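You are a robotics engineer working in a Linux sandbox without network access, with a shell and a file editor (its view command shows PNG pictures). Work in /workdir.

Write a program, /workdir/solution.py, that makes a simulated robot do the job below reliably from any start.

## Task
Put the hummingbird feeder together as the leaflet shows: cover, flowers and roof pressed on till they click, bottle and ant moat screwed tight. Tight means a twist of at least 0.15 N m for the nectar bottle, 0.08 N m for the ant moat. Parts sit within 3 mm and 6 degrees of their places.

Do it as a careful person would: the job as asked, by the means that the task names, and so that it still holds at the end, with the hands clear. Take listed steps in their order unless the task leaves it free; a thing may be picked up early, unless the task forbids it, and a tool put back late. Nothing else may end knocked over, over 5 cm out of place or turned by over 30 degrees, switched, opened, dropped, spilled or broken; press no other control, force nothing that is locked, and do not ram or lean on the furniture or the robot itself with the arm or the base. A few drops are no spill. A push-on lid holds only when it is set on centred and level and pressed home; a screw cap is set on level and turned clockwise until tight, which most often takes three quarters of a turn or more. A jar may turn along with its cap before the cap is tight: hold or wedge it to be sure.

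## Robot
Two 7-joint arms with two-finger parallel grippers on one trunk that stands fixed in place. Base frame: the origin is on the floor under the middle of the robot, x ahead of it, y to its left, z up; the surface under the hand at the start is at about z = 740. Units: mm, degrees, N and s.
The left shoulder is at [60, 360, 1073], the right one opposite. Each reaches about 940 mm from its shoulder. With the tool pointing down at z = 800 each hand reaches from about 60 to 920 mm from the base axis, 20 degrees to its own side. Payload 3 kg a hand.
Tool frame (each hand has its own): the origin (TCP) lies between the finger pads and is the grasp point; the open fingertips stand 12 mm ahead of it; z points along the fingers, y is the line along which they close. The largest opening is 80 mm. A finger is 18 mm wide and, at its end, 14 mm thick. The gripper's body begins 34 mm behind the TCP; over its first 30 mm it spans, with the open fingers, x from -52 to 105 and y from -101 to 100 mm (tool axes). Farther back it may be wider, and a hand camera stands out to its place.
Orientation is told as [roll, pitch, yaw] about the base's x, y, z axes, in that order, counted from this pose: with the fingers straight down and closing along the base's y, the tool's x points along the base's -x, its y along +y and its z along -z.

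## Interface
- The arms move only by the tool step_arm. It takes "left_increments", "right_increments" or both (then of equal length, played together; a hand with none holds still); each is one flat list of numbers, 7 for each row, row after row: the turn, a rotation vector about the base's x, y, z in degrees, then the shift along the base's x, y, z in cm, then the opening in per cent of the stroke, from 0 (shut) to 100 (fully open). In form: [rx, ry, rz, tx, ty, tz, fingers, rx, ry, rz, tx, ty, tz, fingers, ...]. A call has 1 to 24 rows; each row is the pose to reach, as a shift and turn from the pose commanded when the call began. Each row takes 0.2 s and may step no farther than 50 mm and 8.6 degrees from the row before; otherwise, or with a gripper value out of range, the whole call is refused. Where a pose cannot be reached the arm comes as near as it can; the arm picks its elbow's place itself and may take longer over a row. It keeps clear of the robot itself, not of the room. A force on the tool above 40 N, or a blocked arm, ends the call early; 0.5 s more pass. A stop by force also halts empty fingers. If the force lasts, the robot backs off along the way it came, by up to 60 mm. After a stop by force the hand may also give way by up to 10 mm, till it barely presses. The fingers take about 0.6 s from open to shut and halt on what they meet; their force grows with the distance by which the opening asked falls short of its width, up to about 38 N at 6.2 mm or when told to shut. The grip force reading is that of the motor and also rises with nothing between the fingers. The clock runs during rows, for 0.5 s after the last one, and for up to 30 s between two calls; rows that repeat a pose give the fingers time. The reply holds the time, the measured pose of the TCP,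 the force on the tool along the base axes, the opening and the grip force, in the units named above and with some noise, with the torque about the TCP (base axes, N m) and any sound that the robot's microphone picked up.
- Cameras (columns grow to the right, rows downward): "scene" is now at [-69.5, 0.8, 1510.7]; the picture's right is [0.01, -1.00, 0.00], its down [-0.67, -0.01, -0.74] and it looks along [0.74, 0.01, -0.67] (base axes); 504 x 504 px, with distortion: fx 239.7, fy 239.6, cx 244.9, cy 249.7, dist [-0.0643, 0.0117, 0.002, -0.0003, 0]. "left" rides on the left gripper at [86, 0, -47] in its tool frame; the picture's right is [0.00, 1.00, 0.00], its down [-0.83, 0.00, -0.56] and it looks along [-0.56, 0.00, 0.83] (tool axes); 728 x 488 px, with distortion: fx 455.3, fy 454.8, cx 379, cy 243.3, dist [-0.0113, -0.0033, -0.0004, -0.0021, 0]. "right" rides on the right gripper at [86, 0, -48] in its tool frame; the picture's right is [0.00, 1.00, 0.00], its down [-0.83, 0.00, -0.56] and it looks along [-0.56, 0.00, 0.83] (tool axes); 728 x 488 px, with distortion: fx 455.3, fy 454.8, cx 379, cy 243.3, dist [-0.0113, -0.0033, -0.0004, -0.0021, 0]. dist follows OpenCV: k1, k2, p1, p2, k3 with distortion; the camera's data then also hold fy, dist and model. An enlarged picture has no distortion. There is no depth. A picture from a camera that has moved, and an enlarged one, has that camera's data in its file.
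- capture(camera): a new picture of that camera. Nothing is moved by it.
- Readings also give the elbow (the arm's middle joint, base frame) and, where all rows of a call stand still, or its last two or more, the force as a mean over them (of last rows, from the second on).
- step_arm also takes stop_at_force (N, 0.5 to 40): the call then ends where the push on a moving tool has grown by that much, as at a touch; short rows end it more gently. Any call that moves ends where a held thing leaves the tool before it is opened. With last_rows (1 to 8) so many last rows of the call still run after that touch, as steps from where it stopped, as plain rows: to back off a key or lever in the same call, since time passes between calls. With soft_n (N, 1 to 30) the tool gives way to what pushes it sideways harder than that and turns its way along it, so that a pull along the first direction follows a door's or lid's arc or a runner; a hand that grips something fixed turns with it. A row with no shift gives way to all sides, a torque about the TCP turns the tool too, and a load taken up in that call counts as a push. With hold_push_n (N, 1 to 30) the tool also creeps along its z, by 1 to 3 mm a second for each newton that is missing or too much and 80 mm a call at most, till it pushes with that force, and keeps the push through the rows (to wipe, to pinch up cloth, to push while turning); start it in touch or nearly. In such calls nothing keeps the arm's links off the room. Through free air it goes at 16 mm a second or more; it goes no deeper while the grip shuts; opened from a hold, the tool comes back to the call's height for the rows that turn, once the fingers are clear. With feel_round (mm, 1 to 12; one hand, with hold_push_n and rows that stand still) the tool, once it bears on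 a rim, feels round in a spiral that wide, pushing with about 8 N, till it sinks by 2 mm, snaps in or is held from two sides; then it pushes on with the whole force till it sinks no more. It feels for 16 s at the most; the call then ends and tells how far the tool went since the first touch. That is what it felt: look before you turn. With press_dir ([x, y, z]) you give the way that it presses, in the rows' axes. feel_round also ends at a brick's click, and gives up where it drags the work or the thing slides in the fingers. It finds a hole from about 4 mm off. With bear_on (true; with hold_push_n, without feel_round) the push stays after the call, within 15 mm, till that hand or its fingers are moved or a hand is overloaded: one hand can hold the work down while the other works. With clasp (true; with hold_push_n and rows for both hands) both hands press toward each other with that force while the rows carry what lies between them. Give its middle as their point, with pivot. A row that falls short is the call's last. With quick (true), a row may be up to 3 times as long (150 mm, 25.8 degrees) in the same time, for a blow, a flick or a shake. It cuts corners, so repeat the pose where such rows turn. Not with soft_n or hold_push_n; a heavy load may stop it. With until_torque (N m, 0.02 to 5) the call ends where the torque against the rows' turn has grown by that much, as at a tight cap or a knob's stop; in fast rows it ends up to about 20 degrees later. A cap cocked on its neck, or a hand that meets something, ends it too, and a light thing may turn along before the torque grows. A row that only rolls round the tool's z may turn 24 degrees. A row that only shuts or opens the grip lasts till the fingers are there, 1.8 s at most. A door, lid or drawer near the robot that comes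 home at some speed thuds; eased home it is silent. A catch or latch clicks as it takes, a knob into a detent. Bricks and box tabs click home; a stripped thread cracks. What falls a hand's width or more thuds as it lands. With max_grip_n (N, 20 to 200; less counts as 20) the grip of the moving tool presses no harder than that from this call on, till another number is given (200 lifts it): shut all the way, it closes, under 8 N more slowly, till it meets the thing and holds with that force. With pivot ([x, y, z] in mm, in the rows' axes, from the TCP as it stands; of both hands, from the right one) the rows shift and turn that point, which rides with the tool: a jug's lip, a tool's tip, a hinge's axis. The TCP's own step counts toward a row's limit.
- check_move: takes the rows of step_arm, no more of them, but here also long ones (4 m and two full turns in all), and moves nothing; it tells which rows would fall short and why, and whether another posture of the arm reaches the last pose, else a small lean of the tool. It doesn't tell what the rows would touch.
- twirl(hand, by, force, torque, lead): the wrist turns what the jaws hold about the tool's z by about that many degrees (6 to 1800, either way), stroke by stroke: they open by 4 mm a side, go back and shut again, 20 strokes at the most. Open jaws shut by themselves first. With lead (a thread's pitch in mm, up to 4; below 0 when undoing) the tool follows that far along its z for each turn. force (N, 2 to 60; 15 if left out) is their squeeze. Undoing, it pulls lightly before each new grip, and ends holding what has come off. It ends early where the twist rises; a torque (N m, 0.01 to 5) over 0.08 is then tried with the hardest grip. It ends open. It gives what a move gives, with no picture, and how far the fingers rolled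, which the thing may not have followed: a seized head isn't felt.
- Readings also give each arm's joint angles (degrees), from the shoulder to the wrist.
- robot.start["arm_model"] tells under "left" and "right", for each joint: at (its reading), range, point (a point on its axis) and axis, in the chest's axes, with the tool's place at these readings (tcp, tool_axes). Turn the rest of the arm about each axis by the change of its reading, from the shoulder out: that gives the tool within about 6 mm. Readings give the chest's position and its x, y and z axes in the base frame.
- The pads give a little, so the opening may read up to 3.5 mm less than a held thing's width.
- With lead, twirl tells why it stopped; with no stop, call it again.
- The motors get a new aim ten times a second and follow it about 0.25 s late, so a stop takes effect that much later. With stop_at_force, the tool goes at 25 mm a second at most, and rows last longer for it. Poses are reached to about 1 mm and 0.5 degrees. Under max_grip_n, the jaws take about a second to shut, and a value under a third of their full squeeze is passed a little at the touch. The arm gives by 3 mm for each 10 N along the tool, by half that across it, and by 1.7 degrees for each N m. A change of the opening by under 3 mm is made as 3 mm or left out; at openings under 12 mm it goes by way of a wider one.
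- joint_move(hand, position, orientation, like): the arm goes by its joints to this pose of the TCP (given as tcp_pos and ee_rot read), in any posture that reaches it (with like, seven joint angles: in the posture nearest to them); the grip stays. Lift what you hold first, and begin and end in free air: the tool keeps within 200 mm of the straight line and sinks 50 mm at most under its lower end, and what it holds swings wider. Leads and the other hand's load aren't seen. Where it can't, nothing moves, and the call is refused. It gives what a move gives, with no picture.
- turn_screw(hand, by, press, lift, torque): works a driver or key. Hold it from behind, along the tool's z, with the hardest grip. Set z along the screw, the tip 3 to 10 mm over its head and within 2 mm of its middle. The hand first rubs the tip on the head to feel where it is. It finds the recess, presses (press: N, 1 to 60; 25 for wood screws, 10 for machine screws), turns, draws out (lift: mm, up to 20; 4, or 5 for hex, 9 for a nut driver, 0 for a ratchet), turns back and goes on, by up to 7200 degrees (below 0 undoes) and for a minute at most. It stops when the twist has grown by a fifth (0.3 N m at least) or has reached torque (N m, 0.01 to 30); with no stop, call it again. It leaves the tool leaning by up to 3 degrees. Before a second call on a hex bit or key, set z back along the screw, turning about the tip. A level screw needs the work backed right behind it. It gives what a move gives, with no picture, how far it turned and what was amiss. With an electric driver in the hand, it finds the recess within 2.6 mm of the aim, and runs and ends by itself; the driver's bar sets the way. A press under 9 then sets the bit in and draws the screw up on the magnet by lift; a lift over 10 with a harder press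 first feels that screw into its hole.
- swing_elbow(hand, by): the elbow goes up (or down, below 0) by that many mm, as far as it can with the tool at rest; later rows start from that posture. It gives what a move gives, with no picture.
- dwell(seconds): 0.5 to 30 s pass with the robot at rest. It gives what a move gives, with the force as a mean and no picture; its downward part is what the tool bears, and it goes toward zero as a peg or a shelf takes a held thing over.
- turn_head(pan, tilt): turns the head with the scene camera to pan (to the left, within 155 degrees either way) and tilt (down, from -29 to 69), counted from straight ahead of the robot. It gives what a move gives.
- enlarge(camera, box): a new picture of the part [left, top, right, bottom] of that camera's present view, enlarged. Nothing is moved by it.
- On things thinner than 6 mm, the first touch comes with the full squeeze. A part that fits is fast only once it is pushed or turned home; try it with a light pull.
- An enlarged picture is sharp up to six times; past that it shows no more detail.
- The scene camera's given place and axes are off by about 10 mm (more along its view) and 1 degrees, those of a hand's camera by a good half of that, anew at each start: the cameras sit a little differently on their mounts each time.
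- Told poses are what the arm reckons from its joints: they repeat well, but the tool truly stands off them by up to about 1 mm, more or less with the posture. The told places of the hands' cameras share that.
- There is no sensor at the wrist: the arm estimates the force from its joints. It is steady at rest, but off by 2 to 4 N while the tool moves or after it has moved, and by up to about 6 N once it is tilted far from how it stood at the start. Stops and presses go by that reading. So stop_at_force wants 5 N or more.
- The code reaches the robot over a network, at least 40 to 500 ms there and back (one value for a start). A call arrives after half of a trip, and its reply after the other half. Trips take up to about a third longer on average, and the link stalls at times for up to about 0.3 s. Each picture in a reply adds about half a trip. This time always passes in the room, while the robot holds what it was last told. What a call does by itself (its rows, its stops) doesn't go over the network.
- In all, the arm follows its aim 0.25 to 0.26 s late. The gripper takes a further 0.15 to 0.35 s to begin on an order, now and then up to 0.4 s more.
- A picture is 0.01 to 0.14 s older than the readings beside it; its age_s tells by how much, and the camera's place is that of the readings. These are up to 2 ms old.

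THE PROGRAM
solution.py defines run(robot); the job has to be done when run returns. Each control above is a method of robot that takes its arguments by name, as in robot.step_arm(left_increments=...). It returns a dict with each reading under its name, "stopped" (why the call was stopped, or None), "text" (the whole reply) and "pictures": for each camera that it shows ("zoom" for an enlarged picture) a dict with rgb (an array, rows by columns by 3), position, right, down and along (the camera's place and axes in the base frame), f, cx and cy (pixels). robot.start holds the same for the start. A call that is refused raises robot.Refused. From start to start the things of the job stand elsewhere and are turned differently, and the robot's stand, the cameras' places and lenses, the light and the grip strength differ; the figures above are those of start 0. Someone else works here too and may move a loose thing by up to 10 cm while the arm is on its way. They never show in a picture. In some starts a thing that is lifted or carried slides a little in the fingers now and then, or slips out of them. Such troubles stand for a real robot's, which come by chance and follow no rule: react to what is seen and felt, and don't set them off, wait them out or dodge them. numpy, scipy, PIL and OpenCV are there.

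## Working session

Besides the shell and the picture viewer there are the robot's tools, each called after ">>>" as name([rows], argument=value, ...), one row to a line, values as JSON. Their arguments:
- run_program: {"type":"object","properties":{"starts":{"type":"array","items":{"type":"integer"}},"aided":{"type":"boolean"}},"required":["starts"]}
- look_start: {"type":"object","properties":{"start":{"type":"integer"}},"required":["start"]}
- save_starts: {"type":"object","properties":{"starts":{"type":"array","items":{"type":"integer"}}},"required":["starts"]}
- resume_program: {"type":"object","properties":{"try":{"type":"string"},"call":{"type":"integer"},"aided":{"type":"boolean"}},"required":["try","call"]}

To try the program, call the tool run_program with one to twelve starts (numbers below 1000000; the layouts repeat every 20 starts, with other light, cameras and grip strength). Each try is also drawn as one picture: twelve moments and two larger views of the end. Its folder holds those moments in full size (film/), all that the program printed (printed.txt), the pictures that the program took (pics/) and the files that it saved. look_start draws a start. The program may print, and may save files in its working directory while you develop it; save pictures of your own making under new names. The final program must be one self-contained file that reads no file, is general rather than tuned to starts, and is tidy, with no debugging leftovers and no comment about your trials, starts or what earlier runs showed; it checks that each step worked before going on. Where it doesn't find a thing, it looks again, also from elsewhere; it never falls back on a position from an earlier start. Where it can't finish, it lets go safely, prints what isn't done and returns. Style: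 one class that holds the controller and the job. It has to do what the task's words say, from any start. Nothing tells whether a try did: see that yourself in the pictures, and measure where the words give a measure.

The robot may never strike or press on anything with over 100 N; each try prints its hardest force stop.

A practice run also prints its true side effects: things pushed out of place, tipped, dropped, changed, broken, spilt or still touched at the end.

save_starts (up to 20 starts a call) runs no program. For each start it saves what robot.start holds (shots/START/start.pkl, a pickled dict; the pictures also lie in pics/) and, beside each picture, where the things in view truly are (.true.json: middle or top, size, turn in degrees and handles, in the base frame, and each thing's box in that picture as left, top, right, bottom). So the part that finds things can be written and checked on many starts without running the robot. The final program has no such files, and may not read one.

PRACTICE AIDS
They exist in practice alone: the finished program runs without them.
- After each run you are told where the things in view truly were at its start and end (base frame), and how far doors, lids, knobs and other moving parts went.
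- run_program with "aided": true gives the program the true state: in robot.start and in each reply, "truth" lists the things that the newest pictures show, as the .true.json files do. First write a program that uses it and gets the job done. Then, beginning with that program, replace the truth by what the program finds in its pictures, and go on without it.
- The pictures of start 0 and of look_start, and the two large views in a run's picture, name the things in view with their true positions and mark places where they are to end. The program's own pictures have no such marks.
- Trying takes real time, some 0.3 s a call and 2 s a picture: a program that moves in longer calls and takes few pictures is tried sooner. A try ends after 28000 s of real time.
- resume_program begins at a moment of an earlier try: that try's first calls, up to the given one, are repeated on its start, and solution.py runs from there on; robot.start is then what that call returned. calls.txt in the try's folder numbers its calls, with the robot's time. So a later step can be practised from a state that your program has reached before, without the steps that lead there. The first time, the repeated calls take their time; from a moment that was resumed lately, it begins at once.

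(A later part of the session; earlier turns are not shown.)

```bash
cd /workdir; wc -l src/*.py; cat src/e_job.py
```

```text
   91 src/a_geom.py
  124 src/b_shapes.py
  361 src/c_vision.py
  166 src/d_plan.py
  807 src/e_job.py
 1549 total
# ----------------------------------------------------------------------- job

PARKED = {"left": tool_pose((380, 600, 1050)), "right": tool_pose((380, -520, 1050))}
LOOKOUTS = [
    {"left": tool_pose((450, 400, 1150)), "right": tool_pose((360, -140, 1150))},
    {"left": tool_pose((560, 250, 1130), -90), "right": tool_pose((520, -260, 1130), 90)},
    {"left": tool_pose((540, 520, 1120), -160), "right": tool_pose((560, 0, 1120), 170)},
]
CALIBRATION = [(-130, (0, 0, 130), 0), (-45, (-30, 40, 190), 0), (45, (0, -40, 130), 15),
               (130, (0, 0, 130), 0), (130, (-50, 0, 170), -15)]
LEVELS = TABLE + np.array([0, 4, 12, 42])  # the table, the trays, the blocks on them, the cover
SEEN = 0.5  # the least merit at which a picture counts as showing a thing
ATTEMPTS = 10
NUDGES = [0 * UP, 0 * UP, *around(2.2, 6)[[0, 3, 1, 4, 2, 5]]]
PRESSES = (8, 12, 15, 18, 21, 24, 27, 30, 32, 32, 32)
LIGHT_PUSH = 6.0
# The feeder looks the same after each fifth of a turn. These strokes leave it in between, so that
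# it shows when it has turned along.
STROKE, LAST_STROKE = 180.0, 48.0


class FeederAssembly:
    """Drives the arms, keeps track of the things on the table and builds the feeder."""

    def __init__(self, robot):
        self.robot = robot
        self.readings = dict(robot.start)
        self.aim = {hand: self.tool(hand) for hand in SHOULDER}
        self.opening = dict.fromkeys(SHOULDER, 80.0)
        self.mounts = {hand: inverse(self.tool(hand)) @ told_pose(robot.start["pictures"][hand])
                       for hand in SHOULDER}
        self.calibrated = []
        self.hand = "right"
        self.sounds = ""
        self.popped = False
        self.things = []
        self.wanted = {kind: known.count for kind, known in THINGS.items()}
        self.misses = []
        self.leads = []
        self.blanks = []
        self.strayed = set()
        self.surveys = 0
        self.work = None
        self.grip = None
        self.site = None
        self.flowers = 0

    # -- moving

    def call(self, control, **arguments):
        reply = getattr(self.robot, control)(**arguments)
        self.readings.update(reply)
        self.sounds += f" {reply.get('heard') or ''}"
        self.popped |= "pop" in self.sounds
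        return reply

    def tool(self, hand=None):
        hand = hand or self.hand
        frame = pose(self.readings[f"{hand}_tcp_pos"])
        frame[:3, :3] = Rotation.from_euler("xyz", self.readings[f"{hand}_ee_rot"], True).as_matrix()
        return frame @ POINT_DOWN

    def play(self, poses, **options):
        """Send the poses to the working arm as rows; tells whether it went through them all."""
        hand = self.hand
        for first in range(0, len(poses), 21):
            rows = []
            for goal in poses[first:first + 21]:
                rows += [*turn_between(self.aim[hand], goal), *(goal - self.aim[hand])[:3, 3] / 10,
                         self.opening[hand] / 0.8]
            reply = self.call("step_arm", **{f"{hand}_increments": list(map(float, rows))}, **options)
            if reply["stopped"] or "out of reach" in reply["text"]:
                self.aim[hand] = self.tool()
                return False
            self.aim[hand] = goal
        return True

    def move(self, *goals, step=45.0):
        """Go through free air, then correct the reckoning of the commanded pose."""
        corners = [self.tool(), *goals]
        poses = [tool for start, end in zip(corners, goals)
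                 for tool in glide(self.hand, start, end, step)]
        if not self.play(poses):
            raise RuntimeError("the arm was stopped on its way")
        aim, tool = self.aim[self.hand], self.tool()
        shift, turn = (tool - aim)[:3, 3], turn_between(aim, tool)
        share = 1.0 if length(shift) > 1.3 or length(turn) > 0.9 else 0.3
        self.aim[self.hand] = pose(share * shift) @ swivelled(aim, share * turn)

    def lift(self, height):
        self.move(rise(height) @ self.tool(), step=15.0)

    def unwind(self):
        """If the shoulder is wound up near its stops, go high and swing it into its other posture."""
        hand, angles = self.hand, f"{self.hand}_joint angles"
        if max(abs(self.readings[angles][joint]) for joint in (0, 2)) < 135:
            return
        for _ in range(20):  # on a stop the arm gets on only little by little
            tool = self.tool()
            if self.play(glide(hand, tool, self.in_reach(rise(max(1060 - tool[2, 3], 0)) @ tool))):
                first, second, third, *rest = self.readings[angles]
                with suppress(self.robot.Refused):
                    self.call("joint_move", hand=hand, position=self.readings[f"{hand}_tcp_pos"],
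                              orientation=self.readings[f"{hand}_ee_rot"],
                              like=[wrapped(first + 180), -second, wrapped(third + 180), *rest])
                self.aim[hand] = self.tool()
                return

    def use(self, hand):
        """Make this the working hand, with the other out of its way."""
        if hand != self.hand:
            self.travel(PARKED[self.hand])
            self.hand = hand

    def boxes(self):
        if self.grip is None:
            return hand_boxes(self.opening[self.hand])
        return hand_boxes(PARTS[self.work.kind].width, carried(inverse(self.grip), self.work.shape.bulk))

    def obstacles(self, but=None):
        held = None if self.grip is None else self.work
        return np.vstack([np.zeros((0, 3))] + [carried(thing.pose, thing.shape.bulk) for thing
                                               in self.things if thing is not but and thing is not held])

    def travel(self, goal):
        """Go to the goal on the lowest way that clears everything."""
        self.unwind()
        start, boxes, points = self.tool(), self.boxes(), self.obstacles()
        far = length((goal - start)[:2, 3]) > 120 and self.grip is None
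        for level in np.arange(900 if far else min(start[2, 3], goal[2, 3], 1140), 1150, 12):
            corners = [rise(max(level - tool[2, 3], 0)) @ tool for tool in (start, goal)]
            cramped = min(glide(self.hand, *corners) or corners,
                          key=lambda tool: stretch_of(self.hand, tool))
            if stretch_of(self.hand, cramped) < 262:
                corners.insert(1, self.in_reach(cramped, 290))
            if all(clearance(tool, boxes, points, 16) > 15 for leg in zip(corners, corners[1:])
                   for tool in glide(self.hand, *leg, 20)):
                break
        self.move(*corners, goal)

    def in_reach(self, tool, least=270):
        """The pose shifted from or toward the shoulder until the arm is neither folded nor straight."""
        for _ in range(60):
            stretch = stretch_of(self.hand, tool)
            if not least < stretch < 695:
                tool = pose(outward_of(self.hand, tool) * (8 if stretch < 400 else -8)) @ tool
        return tool

    def feel(self, goal, step):
        """Creep to the goal until something is touched; gives the distance that is left."""
        for _ in range(2):
            start = self.tool()
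            if self.play(glide(self.hand, start, goal, step), stop_at_force=7):
                break
            if length((goal - self.tool())[:3, 3]) < 4.5:
                break
        return length((goal - self.tool())[:3, 3])

    def jaws(self, opening):
        self.opening[self.hand] = opening
        self.play([self.aim[self.hand]])

    def bear(self, rest, force):
        """Bear straight down with this force, from the resting pose at the tool's present height."""
        rest[2, 3] = self.tool()[2, 3]
        if not self.play([strained(self.hand, rest, force)] * 2):
            raise RuntimeError("the push was stopped")

    def stroke(self, force, turn):
        """Turn the held part clockwise along its thread, bearing down with this force."""
        rest, pitch = self.aim[self.hand].copy(), PARTS[self.work.kind].pitch
        self.bear(rest, 0.7 * force)
        self.bear(rest, force)
        poses = [rise(-pitch * angle / 360) @ swivelled(rest, -angle * UP)
                 for angle in np.linspace(0, turn, int(turn / 8.4) + 2)[1:]]
        if not self.play([strained(self.hand, tool, force) for tool in poses]):
            raise RuntimeError("the turn was stopped")
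        self.bear(poses[-1], 0)

    def holds(self):
        """Whether the part is in the fingers: by their gap, and a soft part also by sight."""
        part, width = PARTS[self.work.kind], self.readings[f"{self.hand}_grip_width"]
        return (width > 0.4 and abs(width - part.width) < 4
                and (not part.squeeze or self.locate_held(self.look())))

    def release(self):
        self.grip = None
        self.jaws(min(PARTS[self.work.kind].width + 9, PARTS[self.work.kind].openings[0]))

    # -- seeing

    def look(self):
        rows, columns = self.robot.start["pictures"][self.hand]["rgb"].shape[:2]
        picture = self.call("enlarge", camera=self.hand, box=[0, 0, columns, rows])["pictures"]["zoom"]
        if self.grip is not None:
            self.work.pose = self.tool() @ inverse(self.grip)
        return make_view(picture, self.tool(), self.mounts[self.hand],
                         self.readings[f"{self.hand}_grip_width"])

    def look_from(self, goal):
        """Take a picture from the nearest pose to the goal that is in reach and clear."""
        boxes, points, goal = self.boxes(), self.obstacles(), self.in_reach(goal)
        while clearance(goal, boxes, points) < 25 and goal[2, 3] < 1200:
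            goal = self.in_reach(rise(10) @ goal)
        self.travel(goal)
        return self.look()

    def look_at(self, place, height, twist=None):
        """Take a picture straight down on this place."""
        twist = np.clip(twist_of(self.hand, self.tool()), -125, 125) if twist is None else twist
        return self.look_from(tool_pose(place + height * UP, easy_yaw(self.hand, place) + twist)
                              @ pose((0.5 * height - 62, 0, 0)))

    def around_of(self, thing):
        """The other things that may hide a part of this one."""
        return [other for other in self.things if other is not thing and other.shape.solids
                and length((other.pose - thing.pose)[:2, 3]) < other.shape.girth + thing.shape.girth + 120]

    def loose(self, kind):
        return [thing for thing in self.things if thing.kind == kind and not thing.fitted]

    def fitted(self, kind):
        return next(thing for thing in self.things if thing.kind == kind and thing.fitted)

    def missing(self, kind):
        return self.wanted[kind] - sum(thing.kind == kind for thing in self.things)

    def tilts(self, kind):
        return THINGS[kind].tilts + THINGS[kind].leans * (kind in self.strayed)

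    def forget(self, thing):
        self.things = [other for other in self.things if other is not thing]
        self.leads.append(thing)

    def observe(self, thing, view, radius=12.0):
        """Find a loose thing again near its place; tells whether the view shows it."""
        others, centre = self.around_of(thing), middle(thing) * [1, 1, 0]
        frames = [pose(-centre) @ thing.pose]
        if thing.kind in PARTS:
            frames += rests(thing.kind, lowest(thing), self.tilts(thing.kind))
            if tilt_of(thing.pose) > 2:
                frames += [frames[0] @ spin(turn) for turn in turns_of(thing.shape) if turn]
        step = np.clip(thing.shape.radius / 20, 1.5, 4)
        found = recognise(thing, view, frames, centre + disc(radius, step), step,
                          resting_slack(thing.kind), others, tries=3)
        if found.merit < SEEN or lowest(found) < TABLE - 4 or not distinct(found, view, others):
            return False
        thing.pose, thing.merit = found.pose, found.merit
        self.refine(thing, [view])
        return True

    def refine(self, thing, views):
        """Fit closely, taking a nearly upright thing as upright and a flat one as on its level."""
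        slack = resting_slack(thing.kind)
        if tilt_of(thing.pose) < 5:
            thing.pose, slack[3:5] = uprighted(thing.pose), (0.01, 0.01)
            level = LEVELS[abs(LEVELS + 0.7 - thing.pose[2, 3]).argmin()]
            if thing.kind == "washer" and abs(level - thing.pose[2, 3]) < 5:
                sight = thing.pose[:3, 3] - views[-1].camera[:3, 3]
                thing.pose[:3, 3] += sight * (level - thing.pose[2, 3]) / sight[2]
                slack[2] = 0.01
        fit(thing, views, slack, self.around_of(thing), reach=1.5)

    def review(self, views, things, radius=12.0):
        """Check loose things in the view that shows each best, and forget those that are gone."""
        for thing in things:
            shares = [exposure(thing, view, self.around_of(thing)) for view in views]
            if not thing.fitted and max(shares) > 0.3:
                if not self.observe(thing, views[np.argmax(shares)], radius) and max(shares) > 0.7:
                    self.forget(thing)

    def discover(self, views, least):
        """Search the views for whatever is missing."""
        for rivals in [*([kind] for kind in PARTS), FURNISHINGS]:
            found = [thing for kind, view in product(rivals, views) if self.missing(kind)
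                     for thing in candidates(kind, view, TABLE + THINGS[kind].stand, self.tilts(kind),
                                             self.missing(kind) + 2, self.things)
                     if thing.merit >= least and distinct(thing, view, self.things)
                     and (kind in FURNISHINGS or exposure(thing, view) > 0.55)]
            for thing in sorted(found, key=lambda thing: tilt_of(thing.pose) / 900 - thing.merit):
                blanks = sum(length(middle(thing) - place) < 15 for place in self.blanks)
                if self.missing(thing.kind) and blanks < 2 and not self.overlaps(thing):
                    self.things.append(thing)

    def overlaps(self, thing):
        return any((other.kind in PARTS or other.fitted) == (thing.kind in PARTS)
                   and length((middle(other) - middle(thing))[:2])
                   < 0.65 * (other.shape.girth + thing.shape.girth) for other in self.things)

    def survey(self):
        """Look over the whole table with both hands, each time from other places."""
        lookouts, views = LOOKOUTS[self.surveys % len(LOOKOUTS)], []
        for hand in sorted(lookouts, key=lambda hand: hand != self.hand):
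            self.use(hand)
            self.opening[hand] = 80.0
            self.travel(lookouts[hand])
            views.append(self.look())
        self.surveys += 1
        self.review(views, list(self.things), 28.0)
        self.discover(views, SEEN)

    def take_stock(self):
        """Look closely at each side of the table, for what was doubtful from afar."""
< truncated lines 311-493 >
...elf.forget(thing)
                self.blanks.append(before)
                raise RuntimeError(f"the {kind} is not where it was seen")
            if standoff > 50:
                known = len(self.things)
                self.review(views, [other for other in self.things if other is not thing and length(
                    (other.pose - thing.pose)[:2, 3]) < other.shape.girth + 110])
                if len(self.things) < known:
                    self.discover(views, 0.6)
            elif length(middle(thing) - before) < 2.5:
                self.refine(thing, views[-2:])
            plan = self.plan_pick([thing], [self.hand])
            above = plan.tool @ rise(-35)
            if length((above - self.tool())[:3, 3]) < 9 and length(turn_between(above, self.tool())) < 10:
                break
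        else:
            if length(middle(thing) - before) > 4:
                raise RuntimeError(f"the {kind} does not keep still")
            self.travel(above)
        self.opening[self.hand], self.sounds = plan.opening, ""
        self.misses.append(plan.tool)
        self.move(above, plan.tool @ rise(-25))
        if self.feel(plan.tool, 4) > 2.5:
            raise RuntimeError(f"the fingers met something at the {kind}")
        self.work = thing
        self.jaws(PARTS[kind].squeeze)
        self.grip = inverse(thing.pose) @ self.tool()
        self.grip = pose(self.grip[:3, 1] * self.off_centre()) @ self.grip
        if self.holds():
            self.lift(30)
        if not self.holds():
            raise RuntimeError(f"the fingers did not get the {kind}")
        self.misses = []

    def off_centre(self):
        """How far along the closing line the jaws have drawn the part to their middle."""
        part, side = PARTS[self.work.kind], self.grip[:3, 3] @ self.grip[:3, 1]
        centre = np.sign(side) * (84.1 if self.work.kind == "ring" else part.rim)
        return centre + part.grip * self.grip[2, 1] - side

    def hover(self):
        """Carry the held part over its place and measure both; gives the tool's pose at home."""
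        kind, part = self.work.kind, PARTS[self.work.kind]
        over, near = rise(part.entry + (85 if part.rim else 45)), None
        for _ in range(4):
            plan = placing(self.hand, kind, self.grip, self.seat(kind), self.obstacles(), near)
            if plan.cost > 35:
                break
            shift = (over @ plan.tool - self.tool())[:3, 3]
            if near is not None and length(shift) < 14 and length(turn_between(near, plan.tool)) < 12:
                self.move(over @ plan.tool)
                return plan.tool
            self.travel(over @ plan.tool)
            near = self.tool()
            if part.base:
                view = self.look()
                if not self.holds():
                    raise RuntimeError(f"the {kind} has slipped out")
                self.locate_held(view)
                if not self.find_feeder(part.base, view):
                    near = None
        self.put_down()
        raise RuntimeError(f"the {kind} needs another grip")

    def deliver(self):
        """Lower the held part until it rests on its place, probing round if it meets a rim."""
        work, part = self.work, PARTS[self.work.kind]
        for nudge in NUDGES:
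            tool = self.hover()
            tool = pose(spin(bearing(tool[:3, 0]))[:3, :3] @ nudge) @ tool
            self.move(rise(part.entry + 4) @ tool, step=20.0)
            height = self.feel(rise(part.touch - 2.5) @ tool, 2) + part.touch - 2.5
            work.pose = self.tool() @ inverse(self.grip)
            if not part.squeeze and not self.holds():
                raise RuntimeError(f"the {work.kind} has slipped out")
            limit = (part.touch + part.entry) / 2 if part.base else np.inf
            if height > limit and self.locate_held(self.look()):  # it may have slid in the fingers
                height = (work.pose - self.seat(work.kind))[2, 3]
            if height <= limit:
                work.fitted = True
                return
            self.lift(20)
        self.put_down()
        raise RuntimeError(f"the {work.kind} stops {height:.1f} mm over its place")

    def measure(self, view, gap):
        """Find the part on its place, at most gap above it; tells whether the view shows it there."""
        work, seat = self.work, self.seat(self.work.kind)
        frames = [rise(height) @ seat @ spin(turn) for height in np.arange(0, gap + 1, 2.0)
                  for turn in turns_of(work.shape)]
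        found = recognise(work, view, frames, disc(6, 1), 1.2, [3, 3, 2, 2, 2, 6],
                          self.around_of(work), tries=3)
        x, y, z = (found.pose - seat)[:3, 3]
        if found.merit < 0.4 or np.hypot(x, y) > 3 or z > gap + 3 or tilt_of(found.pose) > 6 + gap:
            return False
        work.pose = seat @ rise(z if gap else 0) @ spin(bearing((inverse(seat) @ found.pose)[:3, 0]))
        return True

    def inspect(self, gap=0.0, view=None):
        """Check that the part is on its place, at most gap above it, from up to three sides."""
        work, part = self.work, PARTS[self.work.kind]
        for twist in (None, -80, 80):
            top = carried(self.seat(work.kind), work.shape.height * UP)
            view = view or self.look_at(top, 170 if part.rim else 105, twist)
            if self.find_feeder(work.kind if part.hides else part.base, view) and self.measure(view, gap):
                return
            view = None
        work.fitted = False
        raise RuntimeError(f"the {work.kind} is not on its place")

    def take_hold(self, yaw):
        """Come down on the part that stands on its place and shut the fingers on it."""
        part = PARTS[self.work.kind]
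        tool = tool_pose(carried(self.work.pose, (part.grip + part.depths[0]) * UP), yaw)
        self.opening[self.hand] = part.openings[0]
        self.travel(rise(45) @ tool)
        if self.feel(tool, 5) > 2.5:
            raise RuntimeError(f"the fingers met something at the {self.work.kind}")
        self.jaws(0.0)
        self.grip = inverse(self.work.pose) @ self.tool()
        if not self.holds():
            raise RuntimeError(f"the fingers did not get the {self.work.kind}")

    def click(self):
        """Press on the part with the fingertips, ever harder, until it is heard to snap in."""
        work, part = self.work, PARTS[self.work.kind]
        crown = carried(work.pose, part.crown * UP)
        tool = tool_pose(crown + 12.5 * UP, easy_yaw(self.hand, crown) + twist_of(self.hand, self.tool()))
        self.opening[self.hand] = part.straddle
        self.move(rise(40) @ tool, rise(15) @ tool)
        self.feel(rise(-3) @ tool, 2)
        rest = self.aim[self.hand].copy()
        for force in PRESSES:
            if "snap" not in self.sounds and (self.tool() - tool)[2, 3] > -7:
                self.bear(rest, force)
        self.bear(rest, 0)
        self.leave()
        self.opening[self.hand] = 40.0
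        if "snap" not in self.sounds:
            raise RuntimeError(f"the {work.kind} does not click")
        work.pose[2, 3] = self.seat(work.kind)[2, 3]

    def put_down(self):
        """Set the held part on a free spot of the table, as upright as the grip allows."""
        work, choices = self.work, []
        spot, boxes = self.free_spot(work, [self.hand]), hand_boxes(PARTS[work.kind].width + 9)
        for twist, pitch in product(range(-90, 91, 15), range(-48, 49, 3)):
            tool = tool_pose(spot, easy_yaw(self.hand, spot) + twist) @ pose(turn=(0, pitch, 0))
            bulk = carried(tool @ inverse(self.grip), work.shape.bulk)
            tool = pose(spot - (*bulk[:, :2].mean(0), bulk[:, 2].min())) @ tool
            if reachable(self.hand, tool):
                choices.append((tilt_of(tool @ inverse(self.grip)) + abs(twist) / 30
                                + tightness(clearance(tool, boxes, self.obstacles(), 5) + 3), tool))
        if not choices:
            raise RuntimeError(f"there is no way to put the {work.kind} down")
        tool = min(choices, key=lambda choice: choice[0])[1]
        self.travel(rise(25) @ tool)
        self.feel(rise(-2) @ tool, 3)
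        work.pose = self.tool() @ inverse(self.grip)
        self.leave()
        self.forget(work)
        self.work = None

    def leave(self):
        if self.grip is not None:
            self.release()
        self.lift(45)

    # -- the steps

    def free_spot(self, thing, hands):
        """A spot on the table with room round it that these hands reach well."""
        points, shoulders = self.obstacles(thing), [SHOULDER[hand] for hand in hands]
        spots = np.stack(np.meshgrid(np.arange(430, 700, 10.0), np.arange(-400, 500, 10.0), [TABLE]),
                         -1).reshape(-1, 3)
        room = [cKDTree(np.vstack([points[points[:, 2] > level, :2], [(0, 9999)]])).query(spots[:, :2])[0]
                - need for level, need in ((0, 95), (TABLE + 75, 140))]
        reach = [730 - length((spots - shoulder)[:, :2]) for shoulder in shoulders]
        near = [length((spots - shoulder)[:, :2]) - 350 for shoulder in shoulders]
        margin = np.minimum(np.min(room + reach + near, axis=0), 55)
        return spots[np.argmax(margin - 0.03 * length(spots - (480, 60, TABLE)))]

    def stand_basin(self, kind):
        """Stand the basin where both hands reach it, and calibrate their cameras on it."""
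        if self.work is None:
            self.search(kind)
            basin = self.loose(kind)[0]
            if not self.calibrated:
                self.use(nearer_hand(middle(basin)))
                self.calibrate(basin)
            self.site = self.free_spot(basin, SHOULDER)
            if length(basin.pose[:3, 3] - self.site) > 15:
                self.fetch(kind)
        if self.grip is not None:
            self.deliver()
            self.work.fitted = False
            self.leave()
        basin, self.work = self.loose(kind)[0], None
        for hand in SHOULDER:
            if hand not in self.calibrated:
                self.use(hand)
                self.calibrate(basin)
        basin.fitted = True
        self.take_stock()

    def set_on(self, kind):
        """Bring the part to its place, unless it is there already."""
        if self.work is None:
            self.search(kind)
        if self.work is None:
            self.fetch(kind)
        if not self.work.fitted:
            self.deliver()

    def lay_in(self, kind):
        self.set_on(kind)
        self.leave()
        self.inspect()

    def press_on(self, kind):
        """Let go of the part on its place, so that it can centre itself, and press it home."""
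        self.set_on(kind)
        self.leave()
        self.inspect(gap=4)
        if "snap" not in self.sounds:
            self.click()
            self.inspect()

    def plug_in(self, kind):
        """Press a flower into the next port; from then on it counts as a part of the cover."""
        self.press_on(kind)
        self.things = [thing for thing in self.things if thing is not self.work]
        self.flowers += 1
        self.wanted[kind] -= 1
        self.fitted("cover").shape = COVERS[self.flowers]

    def screw_on(self, kind):
        """Turn the part clockwise until it takes the whole feeder round with it, under a firm push.

        The push sets the twist at which the basin slips on the table: about 0.01 N m for each
        newton, which comes to about one and a half times what is asked. Until the part is seated
        the push is kept light, so that the feeder can follow the hand without straining its catches.
        """
        self.set_on(kind)
        self.leave()
        work, part, turn, firm, push = self.work, PARTS[kind], 0, False, LIGHT_PUSH
        for _ in range(18):
            place = carried(work.pose, (part.grip + part.depths[0]) * UP)
            yaw = easy_yaw(self.hand, place) + STROKE / 2
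            self.opening[self.hand] = part.openings[0]
            self.travel(tool_pose(place + 50 * UP, yaw))
            view, before = self.look(), self.fitted("cover").pose
            if not self.find_feeder("cover", view):
                turn = 0
                continue
            along = turn and abs(turn_between(before, self.fitted("cover").pose)[2]) > 12
            self.inspect(part.touch + 2, view)
            seated = along and (work.pose - self.seat(kind))[2, 3] < 3.5
            if seated and firm:
                return
            if (along or firm) and not seated:
                push = min(push + 2, part.push)
            self.take_hold(yaw)
            firm, turn = seated, LAST_STROKE if seated else STROKE
            self.stroke(part.push if firm else push, turn)
            self.leave()
        raise RuntimeError(f"the {kind} does not get tight")

    def recover(self):
        """After a mishap: draw back, keeping hold only of a loose part that is well in the fingers."""
        work = self.work
        if work is not None and (work.fitted or self.grip is None or not self.holds()):
            if self.grip is not None and not work.fitted:
                work.pose = self.tool() @ inverse(self.grip)
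            self.grip = None
            if not work.fitted:
                self.forget(work)
                self.work = None
            self.jaws(max(self.readings[f"{self.hand}_grip_width"], PARTS[work.kind].openings[0]))
        self.unwind()
        if self.tool()[2, 3] < 1040:
            self.lift(40)

    def withdraw(self, _):
        """Set down whatever is still held and take the hand away."""
        if self.work is not None:
            self.recover()
        if self.grip is not None:
            self.put_down()
        self.travel(PARKED[self.hand])

    def carry_out(self, step, kind=None):
        """Do one step, recovering from mishaps; tells whether it got done."""
        self.sounds = ""
        for attempt in range(ATTEMPTS):
            try:
                if attempt:
                    self.recover()
                step(kind)
                self.work = None
                return True
            except Exception as trouble:  # whatever it is, the hands must not be left in the work
                print(f"Mishap: {trouble}.")
        return False

    def run(self):
        steps = [(self.stand_basin, "basin"), (self.lay_in, "ring"), (self.press_on, "cover"),
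                 *[(self.plug_in, "flower")] * 5, (self.lay_in, "washer"), (self.screw_on, "bottle"),
                 (self.press_on, "roof"), (self.screw_on, "moat")]
        while steps and self.carry_out(*steps[0]):
            steps.pop(0)
        self.carry_out(self.withdraw)
        if self.popped:
            print("Not done: a part that had clicked in was heard to come loose again.")
        if steps:
            print("Not done: " + ", ".join(kind for _, kind in steps) + ".")
        if not steps and not self.popped:
            print("The feeder is assembled.")


def run(robot):
    FeederAssembly(robot).run()
```

```bash
cd /workdir; sed -n 308,497p src/e_job.py
```

```text
            if side:
                self.use(hand)
                views = [self.look_at((np.min(side, 0) + np.max(side, 0)) / 2, 300, 0)]
                self.review(views, [thing for thing in self.things
                                    if nearer_hand(middle(thing)) == hand], 28.0)
                self.discover(views, 0.55)

    def search(self, kind):
        """Look for a missing part on the feeder, round where it was last seen, then everywhere."""
        places = [middle(lead) * [1, 1, 0] + TABLE * UP for lead in self.leads if lead.kind == kind]
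        self.leads = [lead for lead in self.leads if lead.kind != kind]
        if places and self.missing(kind):
            self.strayed.add(kind)
        near = PARTS[kind].base and places and length(places[-1] - self.site) < 130
        for twist in (None, -70, 70):
            if self.missing(kind) and near:
                self.search_feeder(kind, twist)
        for place, twist in product(places[::-1][:2], (None, -90, 90)):
            if self.missing(kind):
                self.use(nearer_hand(place))
                self.discover([self.look_at(place, 240, twist)], 0.6)
        for twist in (-70, 70):
            if self.missing(kind) and PARTS[kind].base and not near and (places or not self.loose(kind)):
                self.search_feeder(kind, twist)
        for _ in LOOKOUTS:
            if not self.work and not self.loose(kind):
                self.survey()
        if not self.work and not self.loose(kind):
            raise RuntimeError(f"no {kind} is to be seen")

    def search_feeder(self, kind, twist):
        """Look for a missing part on the feeder, where it may even have fallen into its place."""
        part, seat = PARTS[kind], self.seat(kind)
        axis = self.fitted(part.base).pose[:3, 3]
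        view = self.look_at(np.r_[axis[:2], seat[2, 3] + SHAPES[kind].height], 150, twist)
        found = [thing for thing in candidates(kind, view, seat[2, 3] + 4, self.tilts(kind), 3, self.things)
                 if thing.merit > 0.62 and length((middle(thing) - axis)[:2]) < 65
                 and distinct(thing, view, self.things)]
        if found:
            thing = max(found, key=lambda thing: thing.merit)
            self.things.append(thing)
            x, y, z = (thing.pose - seat)[:3, 3]
            if np.hypot(x, y) < 3.5 and z < part.touch + 4 and tilt_of(thing.pose) < 10:
                self.work, thing.fitted = thing, True

    def calibrate(self, basin):
        """Work out how the working hand's camera sits on its mount, from views of the basin."""
        top, others = carried(basin.pose, 34 * UP), self.around_of(basin)
        basin.pose, views, shifts = pose((*top[:2], TABLE)), [], []
        self.opening[self.hand] = 80.0
        for twist, offset, pitch in CALIBRATION:
            views.append(self.look_from(pose(top) @ spin(easy_yaw(self.hand, top) + twist)
                                        @ pose(turn=(0, pitch, 0)) @ tool_pose(offset)))
            frames = [rise(height) @ basin.pose for height in range(-12, 13, 3)]
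            found = recognise(basin, views[-1], frames, disc(32, 2), 2, [5, 5, 4, 1, 1, 3], others)
            shifts.append((found.pose - basin.pose)[:3, 3])
            if found.merit < 0.6:
                self.forget(basin)
                raise RuntimeError("the basin is not where it was seen")
        mount = fit(basin, views, [10, 10, 0.1, 0.01, 0.01, 3], others, reach=2, shifts=shifts)
        if min(merit(basin, view, others) for view in views) < 0.6:
            self.forget(basin)
            raise RuntimeError("the views of the basin do not agree")
        self.mounts[self.hand] = self.mounts[self.hand] @ mount
        self.calibrated.append(self.hand)

    def locate_feeder(self, kind, view, radius=8.0):
        """Measure one fitted part and shift the whole feeder with it; tells whether it is seen."""
        thing = self.fitted(kind)
        others, place = self.around_of(thing), thing.pose[:3, 3] * [1, 1, 0]
        if radius > 20:
            others = [other for other in others if not other.fitted]
        turns = turns_of(thing.shape) if radius > 20 or not thing.shape.period else range(-36, 36, 3)
        frames = [pose(-place) @ thing.pose @ spin(turn) for turn in turns]
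        step = max(1.5, radius / 40)
        found = recognise(thing, view, frames, place + disc(radius, step), step,
                          [4, 4, 0.1, 0.01, 0.01, 4], others, tries=1)
        if found.merit >= SEEN:
            change = found.pose @ inverse(thing.pose)
            change[2, 3] = 0
            for other in self.things:
                if other.fitted:
                    other.pose = change @ other.pose
        return found.merit >= SEEN

    def find_feeder(self, kind, view):
        """Make sure of the feeder's place, looking round for it if this view does not show it."""
        kind = "cover" if kind == "bottle" else kind  # the bottle is see-through
        if self.locate_feeder(kind, view):
            return True
        for twist in (None, -90, 90):
            view = self.look_at(middle(self.fitted(kind)), 260, twist)
            if self.locate_feeder(kind, view, 120.0):
                return False
        raise RuntimeError("the feeder is not to be seen")

    def locate_held(self, view):
        """Measure how the part sits in the fingers; tells whether the view shows it there.

        One view gives no depth, so a part is taken to have slid along the fingers, if at all,
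        and a flat one at their tips across them.
        """
        work, tool = self.work, self.tool()
        if PARTS[work.kind].rim:
            turns = [(0, 0, swivel) for swivel in range(-8, 9, 2)]
            shifts, slack = disc(2.5, 1.25) @ tool[:3, [0, 2, 1]].T, [1.5, 0.7, 1.5, 0.4, 0.6, 3]
        elif PARTS[work.kind].squeeze:
            turns = [(0, 0, 0)]
            shifts, slack = np.outer(np.arange(-6, 7), tool[:3, 0]), [3, 0.15, 0.2, 0.1, 0.2, 3]
        else:
            turns = [(0, 0, 0)]
            shifts, slack = np.outer(np.arange(-2, 12), tool[:3, 2]), [0.15, 0.15, 3, 0.1, 0.2, 3]
        spins = range(-36, 36, 6) if work.kind == "flower" else [0]
        frames = [tool @ pose(turn=turn) @ inverse(self.grip) @ spin(angle)
                  for turn, angle in product(turns, spins)]
        found = recognise(work, view, frames, shifts, 1.25, slack, axes=tool, tries=3)
        blur = 2.3 if PARTS[work.kind].squeeze else 0  # a soft part is squeezed out of round
        if found.merit >= 0.3 and length(middle(found) - middle(work)) >= blur:
            work.pose, self.grip = found.pose, inverse(found.pose) @ tool
        return found.merit >= 0.3

    # -- handling

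    def seat(self, kind):
        """Where the part belongs."""
        part = PARTS[kind]
        if part.base is None:
            return pose(self.site)
        offset = PORTS[self.flowers] if kind == "flower" else 0 * UP
        return self.fitted(part.base).pose @ pose(offset + part.seat * UP)

    def plan_pick(self, things, hands):
        """The cheapest way for one of the hands to take one of the things and set it on."""
        options, best, placings = [], SimpleNamespace(cost=np.inf), {}
        for thing, hand in product(things, hands):
            for grip, cost in grips(thing):
                tool = thing.pose @ grip
                if all(reachable(hand, at) for at in (tool, tool @ rise(-110), rise(120) @ tool)):
                    cost += abs(twist_of(hand, tool)) / 90 + stretch_of(hand, tool) / 100
                    cost += length(turn_between(self.tool(), tool)) / 60 if hand == self.hand else 3
                    cost += 2 * (tilt_of(thing.pose) > 8 or thing.pose[2, 3] > TABLE + 5.5)
                    cost += 8 * sum(length((tool - miss)[:3, 3]) < 4 and length(turn_between(tool, miss)) < 15
                                    for miss in self.misses)
                    options += [SimpleNamespace(cost=cost + 2 * k, thing=thing, hand=hand, tool=tool,
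                                                grip=grip, opening=opening)
                                for k, opening in enumerate(PARTS[thing.kind].openings)]
        points = {id(thing): self.obstacles(thing) for thing in things}
        for option in sorted(options, key=lambda option: option.cost):
            thing, boxes = option.thing, hand_boxes(option.opening)
            own = carried(thing.pose, thing.shape.bulk)
            for cloud, bonus in ((points[id(thing)], 0), (own, 2.5)):
                if option.cost < best.cost:
                    option.cost += tightness(bonus + min(clearance(option.tool @ rise(-back), boxes,
                                                                   cloud, 5) for back in (0, 15, 35)))
            if option.cost < best.cost:
                key = option.hand, *option.grip[2].round(1)
                if key not in placings:
                    placings[key] = placing(option.hand, thing.kind, option.grip, self.seat(thing.kind),
                                            points[id(thing)]).cost
                option.cost += min(placings[key], 40)
                best = min(best, option, key=lambda option: option.cost)
        if best.cost == np.inf:
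            for thing in things:
                self.forget(thing)
            raise RuntimeError(f"there is no way to take hold of the {things[0].kind}")
        return best

    def fetch(self, kind):
        """Go to a loose part, look at it from high and from low, and lift it."""
        plan, views = self.plan_pick(self.loose(kind), self.calibrated), []
        thing = plan.thing
        self.use(plan.hand)
        for standoff in (110, 35, 35, 35):
            self.opening[self.hand] = plan.opening
            self.travel(plan.tool @ rise(-standoff))
            views.append(self.look())
            before = middle(thing)
            if not self.observe(thing, views[-1], 26.0 if standoff > 50 else 12.0):
                self.forget(thing)
                self.blanks.append(before)
                raise RuntimeError(f"the {kind} is not where it was seen")
            if standoff > 50:
                known = len(self.things)
                self.review(views, [other for other in self.things if other is not thing and length(
                    (other.pose - thing.pose)[:2, 3]) < other.shape.girth + 110])
                if len(self.things) < known:
                    self.discover(views, 0.6)
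            elif length(middle(thing) - before) < 2.5:
                self.refine(thing, views[-2:])
            plan = self.plan_pick([thing], [self.hand])
```

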